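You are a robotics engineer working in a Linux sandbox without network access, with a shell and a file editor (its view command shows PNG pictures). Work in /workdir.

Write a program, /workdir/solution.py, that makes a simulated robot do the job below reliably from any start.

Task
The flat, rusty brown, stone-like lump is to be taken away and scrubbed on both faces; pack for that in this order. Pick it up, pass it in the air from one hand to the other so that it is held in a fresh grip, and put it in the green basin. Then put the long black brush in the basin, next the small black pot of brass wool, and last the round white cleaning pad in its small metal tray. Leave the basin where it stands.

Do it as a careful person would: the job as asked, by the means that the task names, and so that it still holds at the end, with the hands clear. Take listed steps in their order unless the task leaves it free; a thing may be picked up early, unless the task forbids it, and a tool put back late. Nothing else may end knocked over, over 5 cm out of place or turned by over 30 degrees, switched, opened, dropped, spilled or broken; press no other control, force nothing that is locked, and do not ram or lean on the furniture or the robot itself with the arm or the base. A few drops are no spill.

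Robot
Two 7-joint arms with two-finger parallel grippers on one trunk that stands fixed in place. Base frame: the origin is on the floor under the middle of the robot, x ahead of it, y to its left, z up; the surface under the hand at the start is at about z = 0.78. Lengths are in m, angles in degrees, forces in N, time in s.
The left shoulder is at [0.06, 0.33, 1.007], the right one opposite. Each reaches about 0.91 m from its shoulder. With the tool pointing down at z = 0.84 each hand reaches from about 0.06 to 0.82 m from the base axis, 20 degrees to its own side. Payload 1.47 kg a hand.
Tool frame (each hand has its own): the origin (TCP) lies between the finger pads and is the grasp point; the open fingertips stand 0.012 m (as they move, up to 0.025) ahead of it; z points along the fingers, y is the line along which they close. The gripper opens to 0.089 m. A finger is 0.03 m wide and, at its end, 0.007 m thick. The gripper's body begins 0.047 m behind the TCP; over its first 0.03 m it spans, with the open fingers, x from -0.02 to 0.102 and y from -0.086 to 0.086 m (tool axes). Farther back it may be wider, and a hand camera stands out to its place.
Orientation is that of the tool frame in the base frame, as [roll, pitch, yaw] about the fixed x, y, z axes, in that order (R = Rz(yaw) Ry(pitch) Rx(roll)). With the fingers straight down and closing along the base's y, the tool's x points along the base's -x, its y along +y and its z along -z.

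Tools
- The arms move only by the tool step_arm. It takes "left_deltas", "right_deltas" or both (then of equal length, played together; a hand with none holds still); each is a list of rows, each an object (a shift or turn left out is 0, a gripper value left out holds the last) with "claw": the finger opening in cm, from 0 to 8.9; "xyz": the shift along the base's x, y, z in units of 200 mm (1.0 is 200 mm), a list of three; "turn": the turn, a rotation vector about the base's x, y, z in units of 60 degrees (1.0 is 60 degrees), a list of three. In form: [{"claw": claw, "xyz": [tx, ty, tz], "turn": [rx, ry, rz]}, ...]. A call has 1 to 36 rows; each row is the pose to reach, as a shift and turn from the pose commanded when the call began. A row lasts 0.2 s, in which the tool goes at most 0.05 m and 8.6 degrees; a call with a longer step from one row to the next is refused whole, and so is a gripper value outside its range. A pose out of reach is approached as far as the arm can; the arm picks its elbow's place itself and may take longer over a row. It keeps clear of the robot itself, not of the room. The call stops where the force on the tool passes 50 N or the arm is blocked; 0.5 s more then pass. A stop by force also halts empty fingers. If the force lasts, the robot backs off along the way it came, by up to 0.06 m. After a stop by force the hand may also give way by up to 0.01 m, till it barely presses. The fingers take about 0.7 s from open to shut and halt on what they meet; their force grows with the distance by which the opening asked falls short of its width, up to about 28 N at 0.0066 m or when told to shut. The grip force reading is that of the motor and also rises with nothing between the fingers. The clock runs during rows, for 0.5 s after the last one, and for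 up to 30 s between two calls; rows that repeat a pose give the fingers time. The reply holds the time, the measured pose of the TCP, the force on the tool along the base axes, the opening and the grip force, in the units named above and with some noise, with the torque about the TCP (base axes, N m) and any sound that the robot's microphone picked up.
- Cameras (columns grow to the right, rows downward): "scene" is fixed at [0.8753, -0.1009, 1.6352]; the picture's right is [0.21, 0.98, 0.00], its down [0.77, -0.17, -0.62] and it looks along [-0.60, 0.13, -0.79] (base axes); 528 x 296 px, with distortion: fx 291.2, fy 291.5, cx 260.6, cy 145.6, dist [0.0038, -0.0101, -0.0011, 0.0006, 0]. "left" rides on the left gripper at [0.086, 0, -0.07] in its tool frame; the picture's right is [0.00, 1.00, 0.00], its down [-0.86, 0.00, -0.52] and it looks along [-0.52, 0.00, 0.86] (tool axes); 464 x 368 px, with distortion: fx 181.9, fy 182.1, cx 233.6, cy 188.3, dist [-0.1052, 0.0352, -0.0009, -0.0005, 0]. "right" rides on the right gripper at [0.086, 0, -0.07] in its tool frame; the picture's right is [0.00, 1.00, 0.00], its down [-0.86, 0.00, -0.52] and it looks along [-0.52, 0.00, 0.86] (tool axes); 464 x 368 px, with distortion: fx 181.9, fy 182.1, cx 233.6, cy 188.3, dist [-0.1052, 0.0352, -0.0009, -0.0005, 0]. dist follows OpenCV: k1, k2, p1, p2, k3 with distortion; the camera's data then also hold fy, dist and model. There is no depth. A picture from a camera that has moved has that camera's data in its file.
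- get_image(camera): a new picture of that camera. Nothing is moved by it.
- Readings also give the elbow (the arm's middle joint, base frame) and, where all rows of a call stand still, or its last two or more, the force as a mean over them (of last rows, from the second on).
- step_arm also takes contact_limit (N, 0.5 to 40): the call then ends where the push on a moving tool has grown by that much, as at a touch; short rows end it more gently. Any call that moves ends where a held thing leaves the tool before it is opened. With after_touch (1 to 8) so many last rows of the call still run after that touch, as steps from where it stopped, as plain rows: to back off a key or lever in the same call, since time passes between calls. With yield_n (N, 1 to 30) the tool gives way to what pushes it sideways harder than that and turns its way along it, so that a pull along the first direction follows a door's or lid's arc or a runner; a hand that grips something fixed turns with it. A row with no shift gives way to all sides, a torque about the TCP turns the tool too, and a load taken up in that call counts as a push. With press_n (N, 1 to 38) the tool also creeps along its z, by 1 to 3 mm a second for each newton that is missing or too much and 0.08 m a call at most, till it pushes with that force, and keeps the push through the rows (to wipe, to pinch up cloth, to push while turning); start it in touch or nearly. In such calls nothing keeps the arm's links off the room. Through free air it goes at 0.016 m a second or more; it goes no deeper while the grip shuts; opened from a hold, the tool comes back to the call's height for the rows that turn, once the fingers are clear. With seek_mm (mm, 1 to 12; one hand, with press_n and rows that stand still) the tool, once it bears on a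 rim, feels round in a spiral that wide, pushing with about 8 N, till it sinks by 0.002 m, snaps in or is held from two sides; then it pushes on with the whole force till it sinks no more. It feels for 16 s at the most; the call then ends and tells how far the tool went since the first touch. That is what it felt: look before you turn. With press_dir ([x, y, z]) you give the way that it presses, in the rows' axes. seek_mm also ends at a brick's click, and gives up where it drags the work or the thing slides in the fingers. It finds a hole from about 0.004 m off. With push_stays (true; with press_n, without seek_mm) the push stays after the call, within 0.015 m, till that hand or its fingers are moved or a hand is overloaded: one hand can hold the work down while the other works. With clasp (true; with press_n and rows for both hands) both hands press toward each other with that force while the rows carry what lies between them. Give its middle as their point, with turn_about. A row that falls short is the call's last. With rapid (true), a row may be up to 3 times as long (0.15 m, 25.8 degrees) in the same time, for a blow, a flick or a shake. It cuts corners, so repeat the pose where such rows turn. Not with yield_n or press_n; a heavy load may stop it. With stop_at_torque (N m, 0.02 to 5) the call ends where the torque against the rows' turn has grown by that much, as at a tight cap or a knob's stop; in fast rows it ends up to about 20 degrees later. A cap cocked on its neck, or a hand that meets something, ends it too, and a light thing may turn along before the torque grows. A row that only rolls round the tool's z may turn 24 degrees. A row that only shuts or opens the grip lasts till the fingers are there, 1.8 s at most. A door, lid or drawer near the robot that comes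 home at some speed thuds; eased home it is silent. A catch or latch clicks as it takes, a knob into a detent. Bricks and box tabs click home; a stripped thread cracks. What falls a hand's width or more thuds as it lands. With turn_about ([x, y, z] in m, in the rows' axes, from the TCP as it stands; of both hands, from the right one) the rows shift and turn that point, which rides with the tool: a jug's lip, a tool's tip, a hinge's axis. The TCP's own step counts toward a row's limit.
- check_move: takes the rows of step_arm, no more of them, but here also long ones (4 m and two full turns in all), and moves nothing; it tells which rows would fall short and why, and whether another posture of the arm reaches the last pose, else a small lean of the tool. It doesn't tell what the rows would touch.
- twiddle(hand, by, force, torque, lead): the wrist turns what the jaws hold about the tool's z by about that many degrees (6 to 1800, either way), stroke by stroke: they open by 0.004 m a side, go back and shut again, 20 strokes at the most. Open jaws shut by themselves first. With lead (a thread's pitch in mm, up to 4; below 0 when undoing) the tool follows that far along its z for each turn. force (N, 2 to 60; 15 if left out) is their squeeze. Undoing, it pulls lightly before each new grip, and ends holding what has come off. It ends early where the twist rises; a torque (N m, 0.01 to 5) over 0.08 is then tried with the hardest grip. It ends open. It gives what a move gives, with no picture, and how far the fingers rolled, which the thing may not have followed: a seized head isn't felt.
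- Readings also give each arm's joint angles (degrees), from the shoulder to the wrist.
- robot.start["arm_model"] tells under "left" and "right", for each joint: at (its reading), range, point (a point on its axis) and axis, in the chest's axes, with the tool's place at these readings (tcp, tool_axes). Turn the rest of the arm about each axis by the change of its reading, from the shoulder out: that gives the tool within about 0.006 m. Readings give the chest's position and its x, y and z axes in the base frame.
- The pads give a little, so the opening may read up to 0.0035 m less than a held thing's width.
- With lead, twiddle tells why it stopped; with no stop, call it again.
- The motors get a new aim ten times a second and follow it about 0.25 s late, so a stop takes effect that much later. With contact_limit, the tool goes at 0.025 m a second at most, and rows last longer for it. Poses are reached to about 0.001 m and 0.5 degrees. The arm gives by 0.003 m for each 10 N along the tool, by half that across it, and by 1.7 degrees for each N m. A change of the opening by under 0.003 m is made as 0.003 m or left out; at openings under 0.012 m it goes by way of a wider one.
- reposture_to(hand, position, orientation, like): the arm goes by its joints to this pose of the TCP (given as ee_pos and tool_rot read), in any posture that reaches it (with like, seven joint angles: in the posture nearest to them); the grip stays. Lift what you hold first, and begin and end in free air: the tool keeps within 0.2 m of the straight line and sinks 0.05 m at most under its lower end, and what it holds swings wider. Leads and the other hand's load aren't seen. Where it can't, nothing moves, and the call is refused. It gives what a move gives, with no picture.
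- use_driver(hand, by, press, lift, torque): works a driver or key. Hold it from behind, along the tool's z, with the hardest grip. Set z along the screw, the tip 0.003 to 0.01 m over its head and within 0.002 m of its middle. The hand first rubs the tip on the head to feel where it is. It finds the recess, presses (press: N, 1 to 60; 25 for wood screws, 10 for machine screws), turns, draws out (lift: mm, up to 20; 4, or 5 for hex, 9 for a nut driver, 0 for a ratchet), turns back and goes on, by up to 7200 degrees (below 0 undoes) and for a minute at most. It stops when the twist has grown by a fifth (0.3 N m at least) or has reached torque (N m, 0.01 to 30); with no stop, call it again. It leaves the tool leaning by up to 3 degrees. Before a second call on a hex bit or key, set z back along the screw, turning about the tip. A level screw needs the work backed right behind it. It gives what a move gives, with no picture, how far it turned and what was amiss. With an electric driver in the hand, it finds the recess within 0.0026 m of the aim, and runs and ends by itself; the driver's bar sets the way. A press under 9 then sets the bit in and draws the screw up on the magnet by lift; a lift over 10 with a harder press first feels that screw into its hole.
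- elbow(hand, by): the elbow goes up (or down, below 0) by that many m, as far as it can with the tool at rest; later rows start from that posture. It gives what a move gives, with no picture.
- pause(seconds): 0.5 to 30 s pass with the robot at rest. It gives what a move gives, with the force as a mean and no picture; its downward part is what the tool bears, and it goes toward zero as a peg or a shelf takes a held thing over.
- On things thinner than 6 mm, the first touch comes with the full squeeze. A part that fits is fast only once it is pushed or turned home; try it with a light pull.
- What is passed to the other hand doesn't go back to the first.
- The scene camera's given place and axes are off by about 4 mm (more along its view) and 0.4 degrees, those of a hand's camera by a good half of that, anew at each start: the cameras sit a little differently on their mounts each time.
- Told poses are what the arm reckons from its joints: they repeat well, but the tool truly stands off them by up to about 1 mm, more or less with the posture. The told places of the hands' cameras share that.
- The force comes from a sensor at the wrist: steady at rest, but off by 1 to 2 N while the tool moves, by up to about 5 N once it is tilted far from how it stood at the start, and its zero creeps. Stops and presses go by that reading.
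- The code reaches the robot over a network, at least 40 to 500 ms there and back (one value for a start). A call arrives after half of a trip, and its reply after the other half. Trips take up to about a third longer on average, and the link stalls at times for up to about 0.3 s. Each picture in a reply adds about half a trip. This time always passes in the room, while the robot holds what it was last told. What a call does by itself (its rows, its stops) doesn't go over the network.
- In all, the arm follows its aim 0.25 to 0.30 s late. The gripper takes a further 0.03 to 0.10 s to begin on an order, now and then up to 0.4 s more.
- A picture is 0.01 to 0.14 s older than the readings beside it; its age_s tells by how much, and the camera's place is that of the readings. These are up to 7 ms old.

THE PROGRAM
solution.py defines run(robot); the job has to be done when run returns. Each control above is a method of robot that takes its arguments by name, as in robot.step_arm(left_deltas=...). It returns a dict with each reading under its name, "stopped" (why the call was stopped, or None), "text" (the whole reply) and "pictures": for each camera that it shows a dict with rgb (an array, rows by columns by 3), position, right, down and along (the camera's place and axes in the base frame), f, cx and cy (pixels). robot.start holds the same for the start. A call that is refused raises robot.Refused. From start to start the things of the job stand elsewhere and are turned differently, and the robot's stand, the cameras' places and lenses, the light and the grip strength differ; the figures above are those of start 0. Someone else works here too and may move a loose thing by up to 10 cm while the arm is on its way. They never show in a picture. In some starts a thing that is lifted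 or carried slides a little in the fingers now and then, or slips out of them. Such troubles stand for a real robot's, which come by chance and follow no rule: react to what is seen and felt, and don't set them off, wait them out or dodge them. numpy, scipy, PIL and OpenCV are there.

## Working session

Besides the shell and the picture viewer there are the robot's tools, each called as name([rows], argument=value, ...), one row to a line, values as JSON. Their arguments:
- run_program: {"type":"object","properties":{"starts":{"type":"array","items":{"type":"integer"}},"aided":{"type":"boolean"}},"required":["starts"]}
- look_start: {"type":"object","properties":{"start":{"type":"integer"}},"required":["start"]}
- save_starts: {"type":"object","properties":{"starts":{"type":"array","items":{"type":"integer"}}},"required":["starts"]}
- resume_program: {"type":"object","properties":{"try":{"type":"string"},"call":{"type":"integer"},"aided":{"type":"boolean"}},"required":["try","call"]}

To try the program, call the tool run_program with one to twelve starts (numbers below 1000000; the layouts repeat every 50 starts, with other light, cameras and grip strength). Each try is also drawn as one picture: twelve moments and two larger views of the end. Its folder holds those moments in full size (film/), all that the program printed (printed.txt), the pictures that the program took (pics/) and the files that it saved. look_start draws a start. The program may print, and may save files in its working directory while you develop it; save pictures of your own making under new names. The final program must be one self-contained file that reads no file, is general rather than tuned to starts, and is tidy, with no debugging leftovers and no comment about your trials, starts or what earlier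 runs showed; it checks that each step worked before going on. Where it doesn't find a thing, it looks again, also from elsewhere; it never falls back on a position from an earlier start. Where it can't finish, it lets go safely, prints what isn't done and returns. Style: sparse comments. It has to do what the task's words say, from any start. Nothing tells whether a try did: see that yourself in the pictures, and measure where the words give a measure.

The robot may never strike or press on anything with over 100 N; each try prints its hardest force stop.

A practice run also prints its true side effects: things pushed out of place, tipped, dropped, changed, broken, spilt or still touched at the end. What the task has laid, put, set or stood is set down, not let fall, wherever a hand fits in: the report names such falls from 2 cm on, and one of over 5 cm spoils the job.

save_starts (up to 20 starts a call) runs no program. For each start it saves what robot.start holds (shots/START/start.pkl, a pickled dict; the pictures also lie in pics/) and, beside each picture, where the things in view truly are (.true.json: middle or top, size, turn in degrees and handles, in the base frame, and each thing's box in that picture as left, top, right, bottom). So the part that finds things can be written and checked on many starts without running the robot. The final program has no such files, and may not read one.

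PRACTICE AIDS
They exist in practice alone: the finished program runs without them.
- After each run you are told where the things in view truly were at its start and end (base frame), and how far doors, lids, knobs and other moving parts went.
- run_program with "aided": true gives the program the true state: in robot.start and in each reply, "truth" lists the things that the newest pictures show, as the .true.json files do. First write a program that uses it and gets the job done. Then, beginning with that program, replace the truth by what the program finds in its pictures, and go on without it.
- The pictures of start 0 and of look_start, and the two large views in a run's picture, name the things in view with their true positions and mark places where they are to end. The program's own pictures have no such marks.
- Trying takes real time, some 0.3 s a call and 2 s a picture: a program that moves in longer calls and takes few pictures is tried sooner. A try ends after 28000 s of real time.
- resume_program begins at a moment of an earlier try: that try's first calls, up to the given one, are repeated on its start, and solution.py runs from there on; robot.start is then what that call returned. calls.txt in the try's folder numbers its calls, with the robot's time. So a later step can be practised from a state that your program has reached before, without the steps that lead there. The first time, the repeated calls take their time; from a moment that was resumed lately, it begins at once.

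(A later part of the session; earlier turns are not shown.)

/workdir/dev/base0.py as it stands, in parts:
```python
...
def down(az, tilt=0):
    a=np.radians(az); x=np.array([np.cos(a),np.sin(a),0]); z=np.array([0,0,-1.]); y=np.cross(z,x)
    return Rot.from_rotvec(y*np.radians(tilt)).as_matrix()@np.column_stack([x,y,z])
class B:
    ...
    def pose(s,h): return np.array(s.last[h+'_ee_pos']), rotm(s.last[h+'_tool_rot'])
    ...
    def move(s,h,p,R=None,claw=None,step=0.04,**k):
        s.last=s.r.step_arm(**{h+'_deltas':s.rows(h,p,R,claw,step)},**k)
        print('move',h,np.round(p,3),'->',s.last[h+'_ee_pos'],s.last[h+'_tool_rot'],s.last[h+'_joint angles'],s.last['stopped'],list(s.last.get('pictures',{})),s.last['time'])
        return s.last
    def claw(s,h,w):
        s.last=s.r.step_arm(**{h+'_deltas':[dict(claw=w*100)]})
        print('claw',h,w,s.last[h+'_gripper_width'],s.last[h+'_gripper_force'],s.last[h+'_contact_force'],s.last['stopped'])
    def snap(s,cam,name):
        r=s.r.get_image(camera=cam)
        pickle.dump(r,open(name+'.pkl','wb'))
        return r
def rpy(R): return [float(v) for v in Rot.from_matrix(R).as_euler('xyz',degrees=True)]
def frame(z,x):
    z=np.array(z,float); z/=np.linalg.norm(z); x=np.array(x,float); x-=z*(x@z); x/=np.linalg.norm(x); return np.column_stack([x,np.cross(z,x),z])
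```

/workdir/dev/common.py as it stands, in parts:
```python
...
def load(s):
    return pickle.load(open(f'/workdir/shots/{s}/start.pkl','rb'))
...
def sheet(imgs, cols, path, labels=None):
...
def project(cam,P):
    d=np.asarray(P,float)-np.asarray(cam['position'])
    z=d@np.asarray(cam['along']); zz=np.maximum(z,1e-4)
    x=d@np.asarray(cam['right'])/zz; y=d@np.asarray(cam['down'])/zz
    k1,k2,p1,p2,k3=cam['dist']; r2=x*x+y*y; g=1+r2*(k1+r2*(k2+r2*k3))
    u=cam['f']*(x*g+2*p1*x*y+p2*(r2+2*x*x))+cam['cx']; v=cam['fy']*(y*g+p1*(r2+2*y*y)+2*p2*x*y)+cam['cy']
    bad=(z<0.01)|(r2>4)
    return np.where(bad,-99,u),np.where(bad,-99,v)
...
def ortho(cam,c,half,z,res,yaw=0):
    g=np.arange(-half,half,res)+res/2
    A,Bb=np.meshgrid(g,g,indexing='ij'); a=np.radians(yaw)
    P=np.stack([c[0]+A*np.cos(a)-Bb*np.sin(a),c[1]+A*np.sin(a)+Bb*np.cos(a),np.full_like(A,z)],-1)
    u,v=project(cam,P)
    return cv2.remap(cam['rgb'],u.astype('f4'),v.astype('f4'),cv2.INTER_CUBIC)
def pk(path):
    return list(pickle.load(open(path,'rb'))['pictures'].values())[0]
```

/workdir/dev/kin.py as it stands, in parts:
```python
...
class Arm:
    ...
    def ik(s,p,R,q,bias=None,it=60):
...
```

View /workdir/view/a.png

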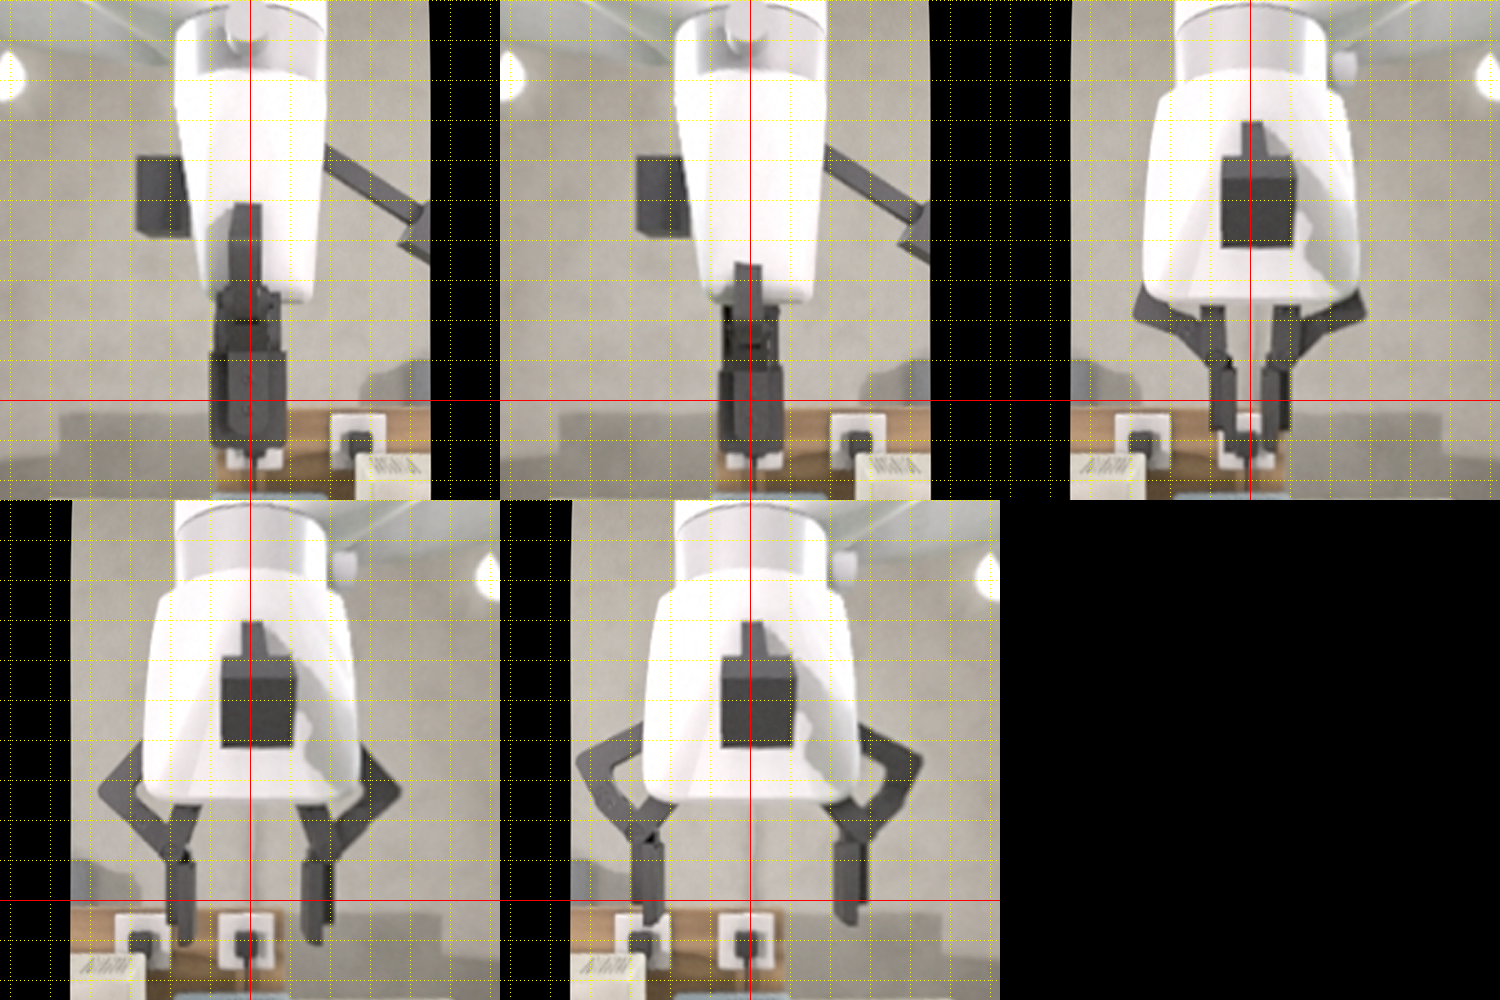

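View /workdir/view/b.png

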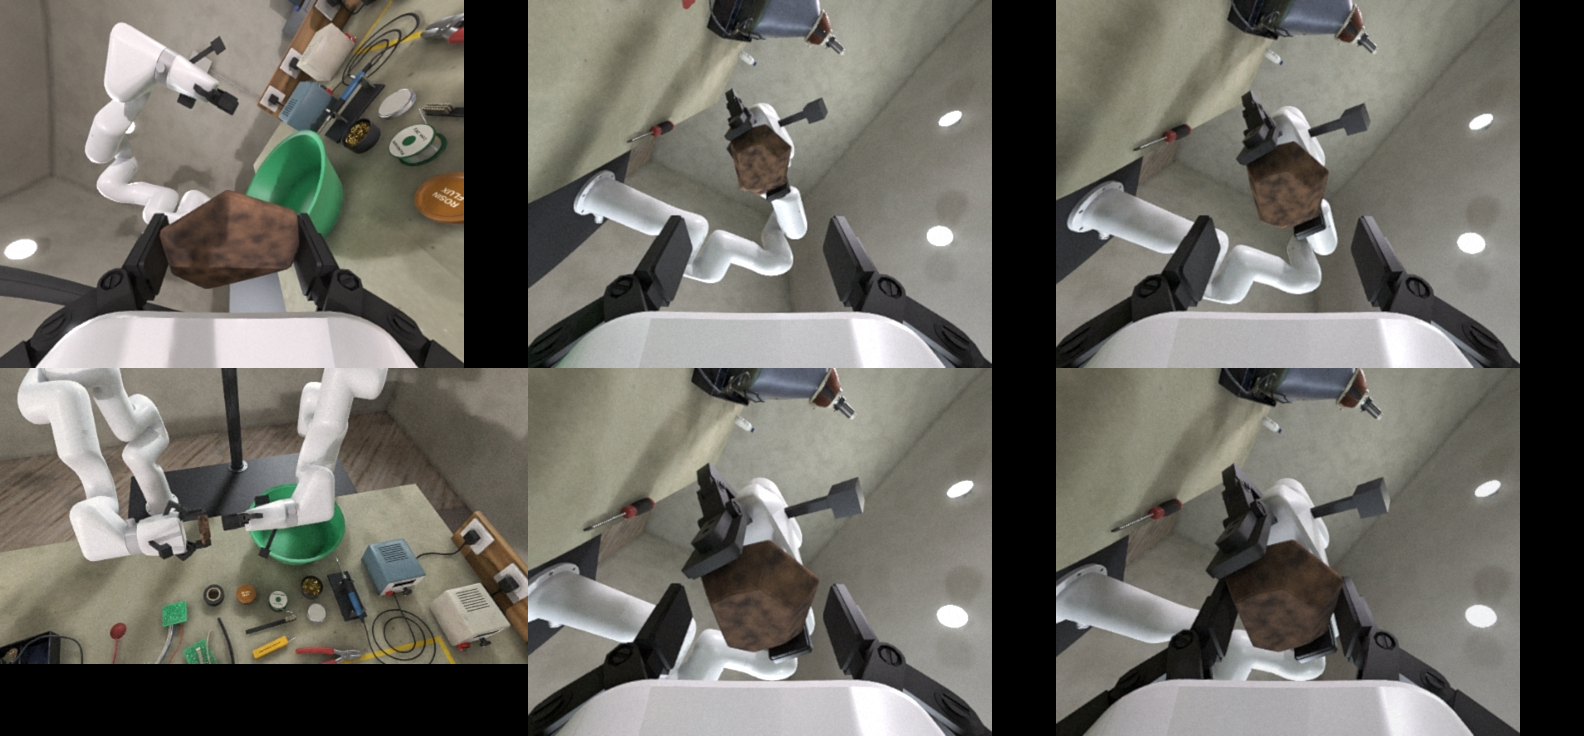

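```bash
cd /workdir; sed -n 18,48p runs/006_start0/calls.txt | tr '\n' ';'; cat dev/base0.py dev/kin.py > solution.py; cat >> solution.py <<'E'
def run(robot):
    b=B(robot)
    def F(n):
        r=robot.pause(seconds=0.6); b.last=r; print('   ',[(r[h+'_mean force'],r[h+'_torque'],r[h+'_gripper_width'],r[h+'_gripper_force']) for h in ('left','right')])
        r=b.snap('left',n); print([(t['centre'],t['yaw'],t['tilt'],t['foot_top_z']) for t in r['truth'] if 'lump' in t['name']])
    F('a0')
    b.claw('right',0.089); F('a1')
    p,R=b.pose('right'); b.move('right',p-[0,0.1,0]); F('a2')
    p,R=b.pose('left')
    w=Rot.from_matrix(down(0)@R.T).as_rotvec()
    for k in range(1,7):
        b.move('left',p,Rot.from_rotvec(w*k/6).as_matrix()@R); F('b%d'%k)
E
```

```text
18 39.5 s pause;19 42.0 s step_arm;20 43.5 s pause;21 47.3 s step_arm;22 48.9 s pause;23 49.3 s get_image;24 53.0 s step_arm;25 54.6 s pause;26 55.2 s get_image;27 56.8 s step_arm;28 58.4 s pause;29 58.9 s get_image;30 59.6 s get_image;31 63.1 s step_arm;32 64.7 s pause;33 65.2 s get_image;34 67.7 s step_arm;35 69.4 s pause;36 70.0 s get_image;37 72.2 s step_arm;38 73.8 s pause;39 76.2 s step_arm;40 77.7 s pause;41 80.4 s step_arm;42 82.0 s pause;43 82.6 s get_image;44 85.3 s step_arm;45 86.9 s pause;46 89.3 s step_arm;47 90.9 s pause;48 92.7 s step_arm;
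```

resume_program(try="006_start0", call=35, aided=true)

```text
start 0: the program ran to its end; ended at 104 s after 26 calls; force stops 0; side effects: tape was pushed out of place; picture: runs/007_start0/film.png
truly, at the start (base frame, m): rusty scrap iron lump middle [0.31, -0.211, 0.792], turned -61.0 degrees; basin top [0.34, 0.13, 0.784], turned 90.0 degrees; flux brush middle [0.62, -0.015, 0.789], turned 94.0 degrees; brass wool tip cleaner middle [0.54, 0.13, 0.795], turned 90.0 degrees; alcohol pad middle [0.616, 0.123, 0.787], turned 86.0 degrees; basin middle [0.34, 0.13, 0.833], turned 90.0 degrees; soldering iron middle [0.573, 0.23, 0.825], turned -180.0 degrees; soldering station middle [0.544, 0.38, 0.83], turned 90.0 degrees; insulating tape middle [0.5, -0.165, 0.789], turned 90.0 degrees; lid middle [0.52, -0.07, 0.798], turned 90.0 degrees; soldering iron stand middle [0.58, 0.23, 0.807], turned 90.0 degrees; rosin tin middle [0.52, -0.07, 0.79], turned 90.0 degrees; soldering station switch middle [0.611, 0.344, 0.814], turned to -12.0 degrees (shut -12.0, open 12.0); tube neck board middle [0.535, -0.281, 0.789], turned 90.0 degrees; solder reel middle [0.566, 0.028, 0.794], turned 70.0 degrees; temperature dial middle [0.618, 0.398, 0.813], turned to 0.0 degrees (shut 0.0, open 270.0)
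truly, at the end (base frame, m): rusty scrap iron lump middle [0.468, -0.211, 0.792], turned -152.0 degrees; basin top [0.34, 0.13, 0.784], turned 90.0 degrees; flux brush middle [0.62, -0.015, 0.789], turned 94.0 degrees; brass wool tip cleaner middle [0.54, 0.13, 0.795], turned 90.0 degrees; alcohol pad middle [0.616, 0.123, 0.787], turned 86.0 degrees; lid middle [0.52, -0.07, 0.798], turned 90.0 degrees; tube neck board middle [0.535, -0.281, 0.789], turned 90.0 degrees; rosin tin middle [0.52, -0.07, 0.79], turned 90.0 degrees; insulating tape middle [0.551, -0.174, 0.789], turned 128.0 degrees; solder reel middle [0.566, 0.028, 0.794], turned 70.0 degrees; anode cap middle [0.545, -0.445, 0.787], turned 90.0 degrees; basin middle [0.34, 0.13, 0.833], turned 90.0 degrees; neck board wire middle [0.698, -0.36, 0.834]; neck board wire middle [0.699, -0.356, 0.832]; neck board wire middle [0.698, -0.363, 0.834]; neck board wire middle [0.698, -0.367, 0.834]
truly, parts that move: soldering station switch turns from -12 (shut) to 12 (open) degrees: -12 at the start, -12 to -12 on the way, -12 at the end; temperature dial turns from 0 (shut) to 270 (open) degrees: 0 at the start, 0 to 0 on the way, 0 at the end
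, 1.029], 0.0, 90, [0.979, 1.079])]
claw right 0.089 0.0888 0.1 [3.0, 2.0, -1.5] None
    [([0.47, -1.46, -4.3], [-0.18, 0.0, -0.04], 0.0672, 28.0), ([0.24, 0.23, -0.14], [0.03, 0.0, 0.05], 0.0888, 0.1)]
[([0.418, -0.149, 1.026], -2.0, 89, [0.976, 1.076])]
move right [ 0.42  -0.255  1.03 ] -> [0.4195, -0.2561, 1.0298] [-89.9, -28.5, -0.2] [42.1, 13.9, -74.4, 133.8, 72.8, 120.1, -84.6] None [] 78.7
    [([0.29, -1.41, -4.39], [-0.2, 0.01, -0.01], 0.0672, 27.9), ([0.31, 0.29, -0.09], [0.02, 0.0, 0.04], 0.0888, 0.0)]
[([0.418, -0.149, 1.026], -2.0, 89, [0.976, 1.076])]
move left [ 0.42  -0.144  1.028] -> [0.4197, -0.1446, 1.0281] [106.6, 26.9, 4.2] [32.8, 6.1, 5.3, 123.1, 100.2, 53.7, -10.2] None [] 82.5
    [([0.64, -0.84, -4.16], [-0.13, 0.04, -0.08], 0.0672, 28.0), ([0.37, 0.33, -0.13], [0.04, 0.0, 0.05], 0.0888, 0.1)]
[([0.418, -0.148, 1.025], -1.0, 104, [0.975, 1.074])]
move left [ 0.42  -0.144  1.028] -> [0.419, -0.1446, 1.0276] [122.2, 21.3, 6.4] [35.0, 5.3, 5.9, 117.8, 77.8, 46.7, 5.8] None [] 86.4
    [([0.37, -0.92, -0.88], [-0.03, 0.05, -0.05], 0.0, 22.6), ([0.13, 0.3, -0.02], [0.01, 0.0, 0.01], 0.0888, 0.2)]
[([0.468, -0.211, 0.792], -152.0, 0, [0.78, 0.804])]
move left [ 0.42  -0.144  1.028] -> [0.4191, -0.1441, 1.0295] [124.1, 20.7, 6.4] [35.1, 5.3, 5.8, 116.9, 74.3, 46.7, 8.3] stopped in row 1 (left hand): the held thing left the tool; the commanded pose is now the measured one [] 89.7
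    [([0.33, -0.7, -0.7], [-0.03, 0.05, -0.04], 0.0, 22.6), ([0.11, 0.32, -0.03], [0.03, 0.0, 0.0], 0.0888, 0.2)]
[([0.468, -0.211, 0.792], -152.0, 0, [0.78, 0.804])]
move left [ 0.42  -0.144  1.028] -> [0.4203, -0.1443, 1.0282] [151.2, 10.0, 6.3] [40.5, 10.1, 4.9, 102.1, 30.2, 53.9, 38.9] None [] 93.9
    [([0.13, -0.31, -0.36], [0.02, 0.02, -0.01], 0.0, 22.2), ([0.14, 0.34, -0.06], [0.03, 0.0, 0.01], 0.0888, 0.0)]
[([0.468, -0.211, 0.792], -152.0, 0, [0.78, 0.804])]
move left [ 0.42  -0.144  1.028] -> [0.4197, -0.1436, 1.0283] [165.6, 4.5, 3.2] [44.9, 15.9, 4.1, 89.8, 12.3, 66.0, 48.4] None [] 97.6
    [([0.17, -0.19, 0.07], [0.05, 0.03, -0.01], 0.0, 23.1), ([0.14, 0.38, -0.13], [0.02, 0.0, 0.01], 0.0888, 0.1)]
[([0.468, -0.211, 0.792], -152.0, 0, [0.78, 0.804])]
move left [ 0.42  -0.144  1.028] -> [0.4196, -0.1441, 1.0279] [-180.0, -0.1, 0.1] [50.4, 24.3, 3.3, 74.9, -1.5, 80.7, 53.8] None [] 101.5
    [([0.17, 0.26, 0.38], [-0.02, 0.02, 0.0], 0.0, 22.9), ([0.1, 0.36, -0.12], [0.03, 0.0, 0.02], 0.0888, 0.1)]
[([0.468, -0.211, 0.792], -152.0, 0, [0.78, 0.804])]
```

```bash
cd /workdir; cat dev/base0.py dev/kin.py > solution.py; cat >> solution.py <<'E'
def run(robot):
    b=B(robot)
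    # right hand holds the lump, pointing +y, at (0.42,-0.156,1.03); left looks on from above and from the front
    H=np.array([0.42,-0.05,1.03])
    b.move('left',[0.40,0.25,1.15],down(0))
    b.move('right',H,frame([0,1,0],[1,0,0]))
    b.move('left',H+[0,0.095,0.07],down(-90,-15))
    out=[]
    def shot(n):
        r=robot.pause(seconds=0.5); b.last=r; i=robot.get_image(camera='left')
        out.append((i['pictures']['left'],b.pose('right'),[t for t in i['truth'] if 'lump' in t['name']]))
    for a in range(-30,200,30):
        b.move('right',H,frame([0,1,0],[np.cos(np.radians(a)),0,-np.sin(np.radians(a))])); shot(a)
    b.move('left',H+[0,0.16,0.07],down(-90,-15))
    b.move('left',H+[0,0.10,-0.04],frame([0,-1,0],[1,0,0.])); shot(0)
    b.move('left',H+[-0.086,0.10,0.0],frame([0,-1,0],[1,0,0.])); shot(0)
    pickle.dump(out,open('orbit.pkl','wb'))
E
```

```text
(no output)
```

resume_program(try="006_start0", call=22, aided=true)

```text
start 0: the program ran to its end; ended at 103 s after 34 calls; force stops 0; side effects: iron lump is still touched; picture: runs/008_start0/film.png
truly, at the start (base frame, m): rusty scrap iron lump middle [0.31, -0.211, 0.792], turned -61.0 degrees; basin top [0.34, 0.13, 0.784], turned 90.0 degrees; flux brush middle [0.62, -0.015, 0.789], turned 94.0 degrees; brass wool tip cleaner middle [0.54, 0.13, 0.795], turned 90.0 degrees; alcohol pad middle [0.616, 0.123, 0.787], turned 86.0 degrees; basin middle [0.34, 0.13, 0.833], turned 90.0 degrees; soldering iron middle [0.573, 0.23, 0.825], turned -180.0 degrees; soldering station middle [0.544, 0.38, 0.83], turned 90.0 degrees; insulating tape middle [0.5, -0.165, 0.789], turned 90.0 degrees; lid middle [0.52, -0.07, 0.798], turned 90.0 degrees; soldering iron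 stand middle [0.58, 0.23, 0.807], turned 90.0 degrees; rosin tin middle [0.52, -0.07, 0.79], turned 90.0 degrees; soldering station switch middle [0.611, 0.344, 0.814], turned to -12.0 degrees (shut -12.0, open 12.0); tube neck board middle [0.535, -0.281, 0.789], turned 90.0 degrees; solder reel middle [0.566, 0.028, 0.794], turned 70.0 degrees; temperature dial middle [0.618, 0.398, 0.813], turned to 0.0 degrees (shut 0.0, open 270.0)
truly, at the end (base frame, m): rusty scrap iron lump middle [0.422, -0.044, 1.03], turned 179.0 degrees; basin top [0.34, 0.13, 0.784], turned 90.0 degrees; flux brush middle [0.62, -0.015, 0.789], turned 94.0 degrees; brass wool tip cleaner middle [0.54, 0.13, 0.795], turned 90.0 degrees; alcohol pad middle [0.616, 0.123, 0.787], turned 86.0 degrees; basin middle [0.34, 0.13, 0.833], turned 90.0 degrees; lid middle [0.52, -0.07, 0.798], turned 90.0 degrees; insulating tape middle [0.5, -0.165, 0.789], turned 90.0 degrees; solder reel middle [0.566, 0.028, 0.794], turned 70.0 degrees; tube neck board middle [0.535, -0.281, 0.789], turned 90.0 degrees; capacitor discharger middle [0.677, -0.019, 0.787], turned 102.0 degrees; thick cable offcut middle [0.678, -0.142, 0.784]; soldering iron middle [0.573, 0.23, 0.825], turned -180.0 degrees; soldering iron stand middle [0.58, 0.23, 0.807], turned 90.0 degrees; small circuit board middle [0.687, -0.212, 0.79], turned 111.0 degrees; pliers middle [0.743, 0.115, 0.788], turned 82.0 degrees
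truly, parts that move: soldering station switch turns from -12 (shut) to 12 (open) degrees: -12 at the start, -12 to -12 on the way, -12 at the end; temperature dial turns from 0 (shut) to 270 (open) degrees: 0 at the start, 0 to 0 on the way, 0 at the end
move left [0.4  0.25 1.15] -> [0.3996, 0.2504, 1.1498] [-179.8, -0.1, -0.2] [11.2, -22.7, 1.5, 109.0, 0.4, 93.6, 12.5] None [] 50.5
move right [ 0.42 -0.05  1.03] -> [0.4193, -0.0509, 1.0305] [-90.0, -0.3, -0.3] [64.3, -7.1, -57.0, 144.0, 92.3, 80.5, -51.1] None [] 53.2
move left [0.42  0.045 1.1  ] -> [0.4198, 0.0446, 1.1009] [180.0, 15.0, -89.6] [29.3, 5.9, 16.2, 87.3, -12.1, 97.9, -44.5] None [] 56.6
move right [ 0.42 -0.05  1.03] -> [0.4204, -0.0494, 1.03] [-89.9, -29.5, 0.2] [63.1, -5.7, -55.9, 143.4, 92.5, 81.9, -80.2] None [] 58.5
move right [ 0.42 -0.05  1.03] -> [0.4199, -0.0509, 1.0304] [-90.2, -0.6, 0.1] [65.4, -6.8, -58.1, 143.6, 91.9, 80.7, -51.1] None [] 62.6
move right [ 0.42 -0.05  1.03] -> [0.4202, -0.0492, 1.0295] [-89.9, 29.7, -0.2] [64.3, -6.4, -56.9, 143.8, 92.8, 81.0, -21.2] None [] 67.0
move right [ 0.42 -0.05  1.03] -> [0.4196, -0.0504, 1.0299] [-89.6, 60.1, 0.6] [63.0, -5.8, -56.0, 143.6, 92.4, 82.0, 9.3] None [] 71.4
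move right [ 0.42 -0.05  1.03] -> [0.4201, -0.0502, 1.0301] [148.3, 90.0, -121.9] [66.0, -7.2, -58.4, 143.8, 92.2, 80.1, 39.4] None [] 75.4
move right [ 0.42 -0.05  1.03] -> [0.4203, -0.0497, 1.0299] [89.9, 59.8, -179.9] [64.8, -6.0, -57.6, 143.5, 92.4, 81.5, 69.5] None [] 79.7
move right [ 0.42 -0.05  1.03] -> [0.4203, -0.0501, 1.0302] [90.1, 29.8, -179.8] [63.6, -6.1, -56.4, 143.5, 92.3, 81.5, 99.6] None [] 83.9
move right [ 0.42 -0.05  1.03] -> [0.4201, -0.0499, 1.0301] [90.4, 0.3, -179.8] [66.5, -7.0, -59.0, 143.5, 91.7, 80.3, 129.3] None [] 88.0
move left [0.42 0.11 1.1 ] -> [0.42, 0.1101, 1.1003] [-180.0, 15.0, -90.1] [25.1, -3.4, 12.8, 98.2, -11.1, 94.4, -52.2] None [] 91.8
move left [0.42 0.05 0.99] -> [0.4202, 0.0502, 0.9904] [90.2, -0.1, 0.0] [9.0, 2.7, -3.1, 143.8, 94.9, 86.7, -56.7] None [] 96.3
move left [0.334 0.05  1.03 ] -> [0.3336, 0.05, 1.03] [89.8, 0.0, 0.2] [10.0, -20.5, -1.5, 160.4, 96.5, 84.1, -50.3] None [] 100.2
```

```bash
cd /workdir/dev; python3 -c "
from common import *
O=pickle.load(open('../runs/008_start0/orbit.pkl','rb'))
ims=[]
for cam,(p,R),t in O:
    print(t[0]['centre'],t[0]['yaw'],t[0]['tilt'],t[0]['foot_top_z'])
    c=np.array(t[0]['centre']); d=c-cam['position']; d/=np.linalg.norm(d)
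    a=np.cross(d,R[:,2]); 
    if np.linalg.norm(a)<0.7: a=R[:,0]-d*(d@R[:,0])
    a/=np.linalg.norm(a); e=np.cross(d,a)
    g=np.arange(-0.06,0.06,0.0003); A,Bb=np.meshgrid(g,g)
    u,v=project(cam,c+A[...,None]*a+Bb[...,None]*e)
    im=cv2.remap(cam['rgb'],u.astype('f4'),v.astype('f4'),cv2.INTER_CUBIC); im=(255*(im/255)**0.7).astype('u1')
    ims.append(im[80:320] if len(ims)<8 else im)
sheet(ims[:8],4,'../view/a.png'); 
a=cv2.imread('../view/a.png'); b=np.zeros((400,1600,3),'u1'); b[:,:800]=np.hstack(ims[8:])[:,:,::-1]
D='../runs/007_start0/'
b[:,800:1200]=cv2.resize(pk(D+'a2.pkl')['rgb'][140:320,144:324,::-1],(400,400)); b[:,1200:]=cv2.resize(pk(D+'b1.pkl')['rgb'][140:320,144:324,::-1],(400,400))
cv2.imwrite('../view/a.png',np.vstack([a,b]))
"
```

```text
[0.419, -0.043, 1.03] 0.0 90 [0.98, 1.079]
[0.419, -0.045, 1.031] 0.0 90 [0.973, 1.09]
[0.42, -0.043, 1.031] 2.0 90 [0.979, 1.083]
[0.42, -0.044, 1.032] 179.0 90 [0.978, 1.086]
[0.421, -0.044, 1.032] 180.0 90 [0.974, 1.089]
[0.422, -0.043, 1.031] 180.0 90 [0.986, 1.077]
[0.422, -0.044, 1.031] 180.0 90 [0.982, 1.08]
[0.422, -0.044, 1.03] 179.0 89 [0.971, 1.088]
[0.422, -0.044, 1.03] 179.0 89 [0.971, 1.088]
[0.422, -0.044, 1.03] 179.0 89 [0.971, 1.088]
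```

View /workdir/view/a.png

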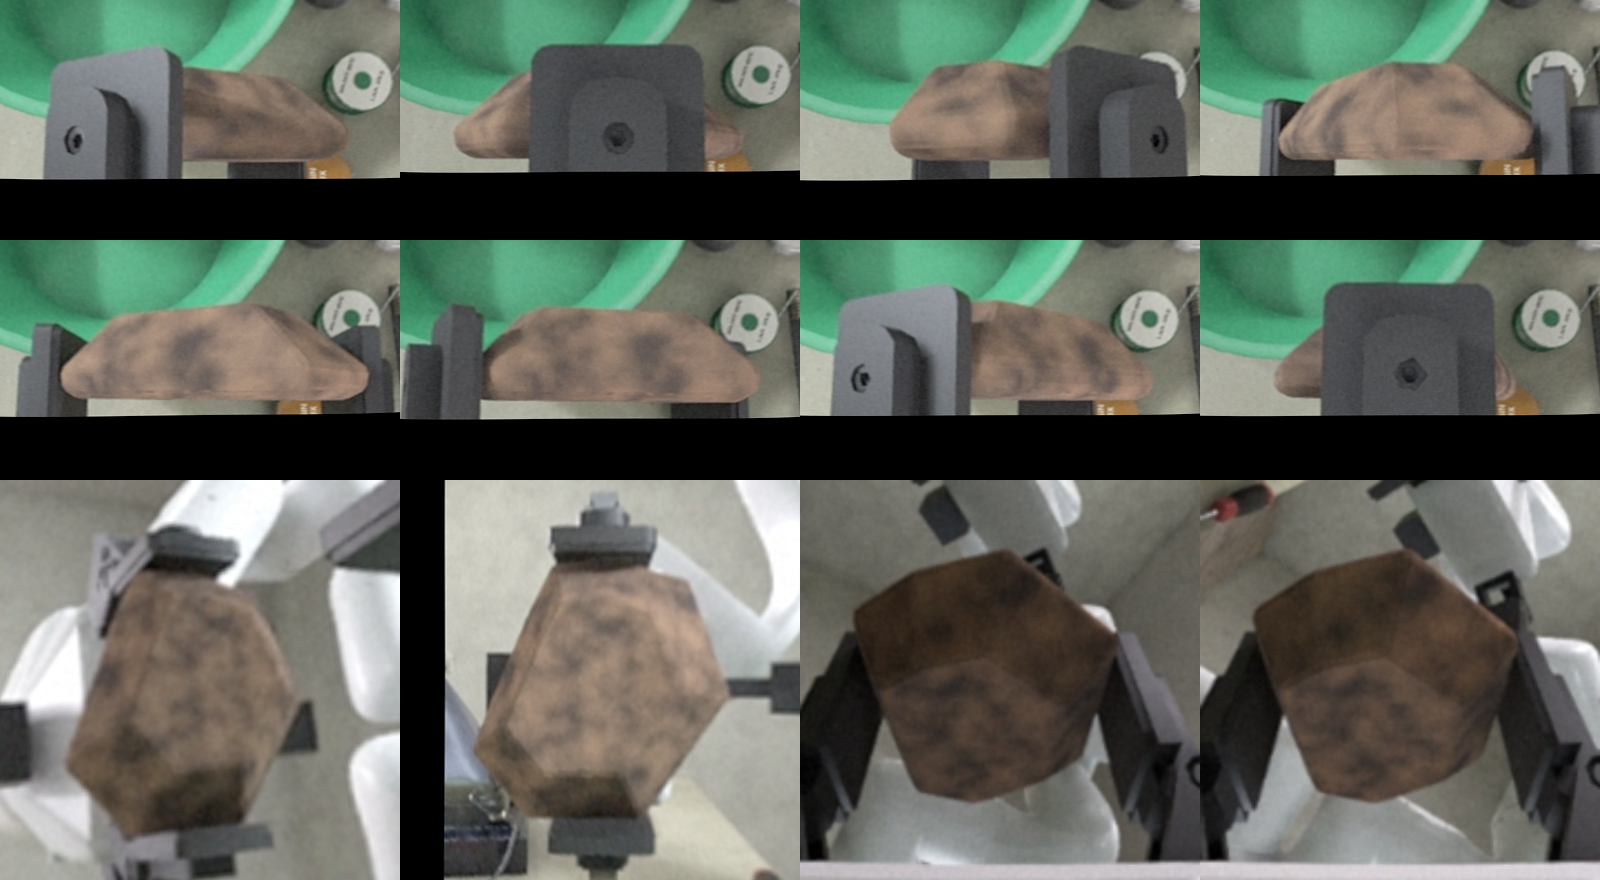

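```bash
cd /workdir/dev; python3 -c "
from common import *
ims=[]
for cam in [pk('../runs/004_start0/basin.pkl'),pk('../runs/006_start0/h7.pkl')]:
  for z in (0.784,0.887):
    c=[0.34,0.13] if cam is not None and len(ims)<2 else [0.338,0.144]
    im=ortho(cam,c,0.18,z,0.0009); g=im[...,1].astype('f4'); im=np.dstack([np.clip((g-50)*1.5,0,255)]*3).astype('u1') if z<0.8 else im
    for r in ((0.082,0.1,0.116) if z<0.8 else (0.145,0.156)):
        for a in np.radians(np.arange(0,360,6)): cv2.circle(im,(int(200+r/0.0009*np.cos(a)),int(200+r/0.0009*np.sin(a))),1,(255,0,0),-1)
    ims.append(im)
cam=pk('../runs/006_start0/h0.pkl'); g=np.arange(-0.2,0.2,0.001); A,Z=np.meshgrid(g,-g)
for cam,c in [(pk('../runs/006_start0/h0.pkl'),[0.34,0.13]),(load(31)['pictures']['scene'],[0.39,0.08])]:
    d=np.array(c)-cam['position'][:2]; d/=np.linalg.norm(d)
    u,v=project(cam,np.stack([c[0]+A*d[1],c[1]-A*d[0],0.78+Z],-1)); im=cv2.remap(cam['rgb'],u.astype('f4'),v.astype('f4'),cv2.INTER_CUBIC); im[::20,::4]=255; im[::4,::20]=255; im[200]=(255,0,0); ims.append(im)
sheet(ims,3,'../view/a.png')
"
```

```text
(no output)
```

View /workdir/view/a.png

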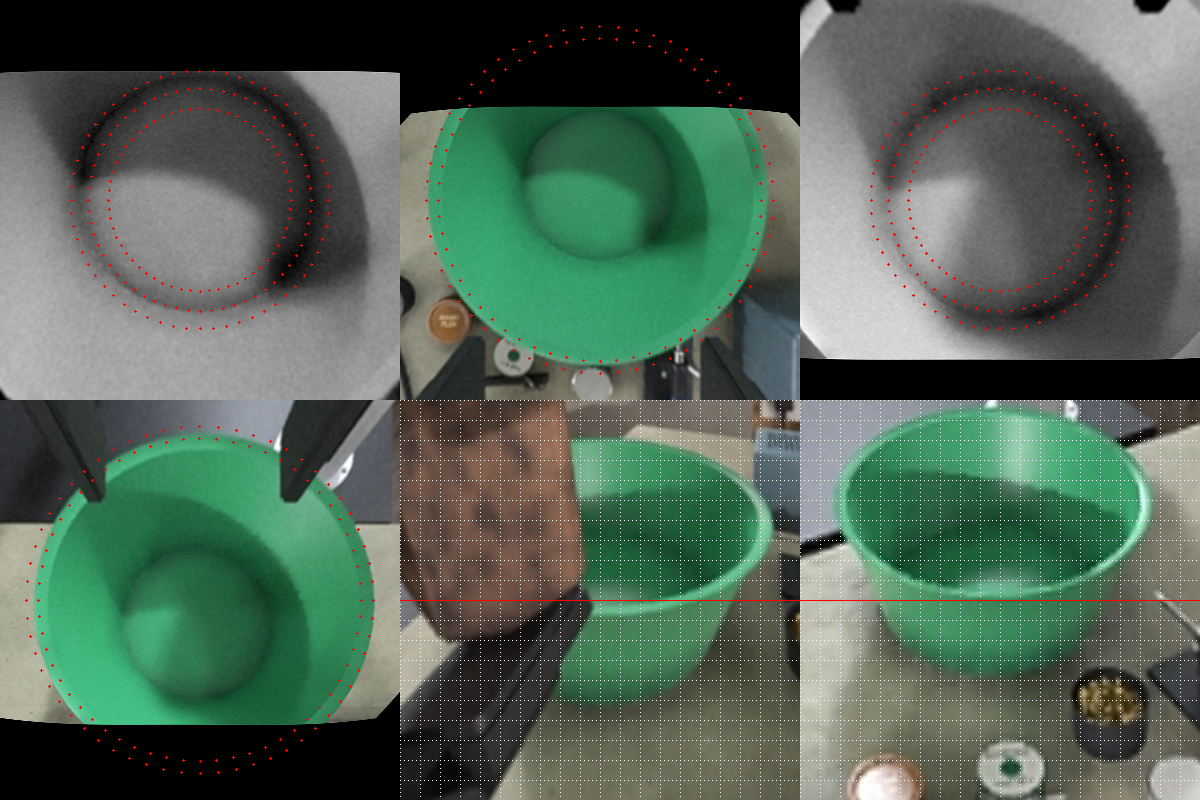

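```bash
cd /workdir; cat dev/base0.py dev/kin.py > solution.py; cat >> solution.py <<'E'
import sys
def run(robot):
    out=sys.stdout; sys.stdout=open('log.txt','w')
    try: go(robot)
    finally: sys.stdout.close(); sys.stdout=out
def go(robot):
    b=B(robot); arms={h:Arm(robot.start,h) for h in ('left','right')}
    def rep(h,p,R,seed=[20,20,0,100,0,80,0]):
        q,e=arms[h].ik(np.array(p,float),R,seed,np.array(seed,float))
        b.last=robot.reposture_to(hand=h,position=[float(v) for v in p],orientation=rpy(R),like=[float(v) for v in q])
    def F(n=None,cam='left',what='lump'):
        r=robot.pause(seconds=0.6); b.last=r; print('F  ',n,[(r[h+'_ee_pos'],r[h+'_mean force'],r[h+'_torque'],r[h+'_gripper_width'],r[h+'_gripper_force']) for h in ([cam] if n[0]!='h' else ['left','right'])])
        r=b.snap(cam,n); print('F     ',[(t['centre'],t['yaw'],t['tilt'],t['foot_top_z']) for t in r['truth'] if what in t['name']])
    rep('right',[0.40,-0.30,1.1],down(0))
    rep('left',[0.40,0.13,1.05],down(0))
    b.claw('left',0)
    for r in (0.08,0.095,0.105,0.115,0.125):
        R=down(180-1,0) if 0 else down(-90)
        b.move('left',[0.34,0.13+r-0.015,0.93],R)
        b.move('left',[0.34,0.13+r-0.015,0.80],R,contact_limit=3,step=0.004); print('F probe',r,b.last['left_ee_pos'],b.last['left_contact_force'],b.last['left_torque'])
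        b.move('left',[0.34,0.13+r-0.025,0.93],R)
    b.claw('left',0.089)
    b.move('left',[0.40,0.25,1.1],down(0))
    c=np.array([0.31,-0.211,0.799])
    R=down(-61+138.6-90)
    b.move('right',c+[0,0,0.06],R)
    b.move('right',c+[0,0,0.0],R,contact_limit=5)
    b.claw('right',0); F('r0','right')
    b.move('right',c+[0,0,0.1],R); F('r1','right')
    H=np.array([0.42,-0.15,1.03])
    R1=frame([0,1,0],[np.cos(0.5),0,np.sin(0.5)])
    b.move('right',H,R1)
    M=R1@R.T@Rot.from_euler('z',-61,degrees=True).as_matrix()
    A=M@[0.30,0.953,0]; off=M@(np.array([0.953,-0.30,0])*0.009+np.array([0.30,0.953,0])*0.0025)
    x=np.cross(A,[0,-1,0]); x*=np.sign(x[0])
    R2=frame([0,-1,0],x)
    b.move('left',H+off+[0,0.10,0],R2); F('h0')
    b.move('left',H+off+[0,0.004,0],R2,contact_limit=5); F('h1')
    b.claw('left',0.0); F('h2')
    b.claw('right',0.089); F('h3')
    b.move('right',H-[0,0.12,0],R1); F('h4')
    b.move('left',H+[0,0.05,0],down(0)); F('l5')
    b.move('left',[0.34,0.17,1.0],down(0)); F('l6')
    b.move('left',[0.34,0.17,0.82],down(0)); F('l7')
    b.move('left',[0.34,0.17,0.79],down(0),contact_limit=4,step=0.002); F('l8')
    b.claw('left',0.075); F('l9')
    b.move('left',[0.34,0.17,1.0],down(0))
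    for name,p,az,w in [('brush',[0.62,-0.015,0.806],94,0.03),('wool',[0.54,0.13,0.805],0,0.086),('pad',[0.616,0.123,0.804],0,0.07)]:
        p=np.array(p); R=down(az)
        b.move('left',[p[0],p[1],0.96],R,claw=w)
        b.move('left',p+[0,0,0.04],R,contact_limit=4); F(name+'0','left',name)
        b.move('left',p,R,contact_limit=4); F(name+'1','left',name)
        b.claw('left',0); F(name+'2','left',name)
        b.move('left',p+[0,0,0.15],R); F(name+'3','left',name)
        b.move('left',p+[0,0,0.02],R)
        b.move('left',p-[0,0,0.01],R,contact_limit=4,step=0.002); F(name+'4','left',name)
        b.claw('left',w)
        b.move('left',p+[0,0,0.15],R)
E
```

```text
(no output)
```

run_program(starts=[0], aided=true)

```text
start 0: the program ran to its end; ended at 251 s after 117 calls; force stops 0; side effects: none; picture: runs/009_start0/film.png
truly, at the start (base frame, m): rusty scrap iron lump middle [0.31, -0.211, 0.792], turned -61.0 degrees; basin top [0.34, 0.13, 0.784], turned 90.0 degrees; flux brush middle [0.62, -0.015, 0.789], turned 94.0 degrees; brass wool tip cleaner middle [0.54, 0.13, 0.795], turned 90.0 degrees; alcohol pad middle [0.616, 0.123, 0.787], turned 86.0 degrees; basin middle [0.34, 0.13, 0.833], turned 90.0 degrees; soldering iron middle [0.573, 0.23, 0.825], turned -180.0 degrees; soldering station middle [0.544, 0.38, 0.83], turned 90.0 degrees; insulating tape middle [0.5, -0.165, 0.789], turned 90.0 degrees; lid middle [0.52, -0.07, 0.798], turned 90.0 degrees; soldering iron stand middle [0.58, 0.23, 0.807], turned 90.0 degrees; rosin tin middle [0.52, -0.07, 0.79], turned 90.0 degrees; soldering station switch middle [0.611, 0.344, 0.814], turned to -12.0 degrees (shut -12.0, open 12.0); tube neck board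 middle [0.535, -0.281, 0.789], turned 90.0 degrees; solder reel middle [0.566, 0.028, 0.794], turned 70.0 degrees; temperature dial middle [0.618, 0.398, 0.813], turned to 0.0 degrees (shut 0.0, open 270.0)
truly, at the end (base frame, m): rusty scrap iron lump middle [0.369, -0.148, 0.792], turned -62.0 degrees; basin top [0.34, 0.139, 0.784], turned 90.0 degrees; flux brush middle [0.62, -0.016, 0.789], turned 94.0 degrees; brass wool tip cleaner middle [0.54, 0.13, 0.795], turned 90.0 degrees; alcohol pad middle [0.616, 0.122, 0.787], turned 86.0 degrees; soldering iron middle [0.573, 0.23, 0.825], turned -180.0 degrees; solder reel middle [0.566, 0.028, 0.794], turned 70.0 degrees; soldering iron stand middle [0.58, 0.23, 0.807], turned 90.0 degrees; pliers middle [0.743, 0.115, 0.788], turned 82.0 degrees; capacitor discharger middle [0.677, -0.019, 0.787], turned 102.0 degrees; soldering station switch middle [0.611, 0.344, 0.814], turned to -12.0 degrees (shut -12.0, open 12.0); tube neck board middle [0.535, -0.281, 0.789], turned 90.0 degrees; lid middle [0.52, -0.07, 0.798], turned 90.0 degrees; rosin tin middle [0.52, -0.07, 0.79], turned 90.0 degrees; insulating tape middle [0.5, -0.165, 0.789], turned 90.0 degrees; soldering iron cord middle [0.727, 0.332, 0.785]
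truly, parts that move: soldering station switch turns from -12 (shut) to 12 (open) degrees: -12 at the start, -12 to -12 on the way, -12 at the end; temperature dial turns from 0 (shut) to 270 (open) degrees: 0 at the start, 0 to 0 on the way, 0 at the end; lighter lever slides from 0 (shut) to 3 (open) mm: -0 at the start, -0 to -0 on the way, -0 at the end
```

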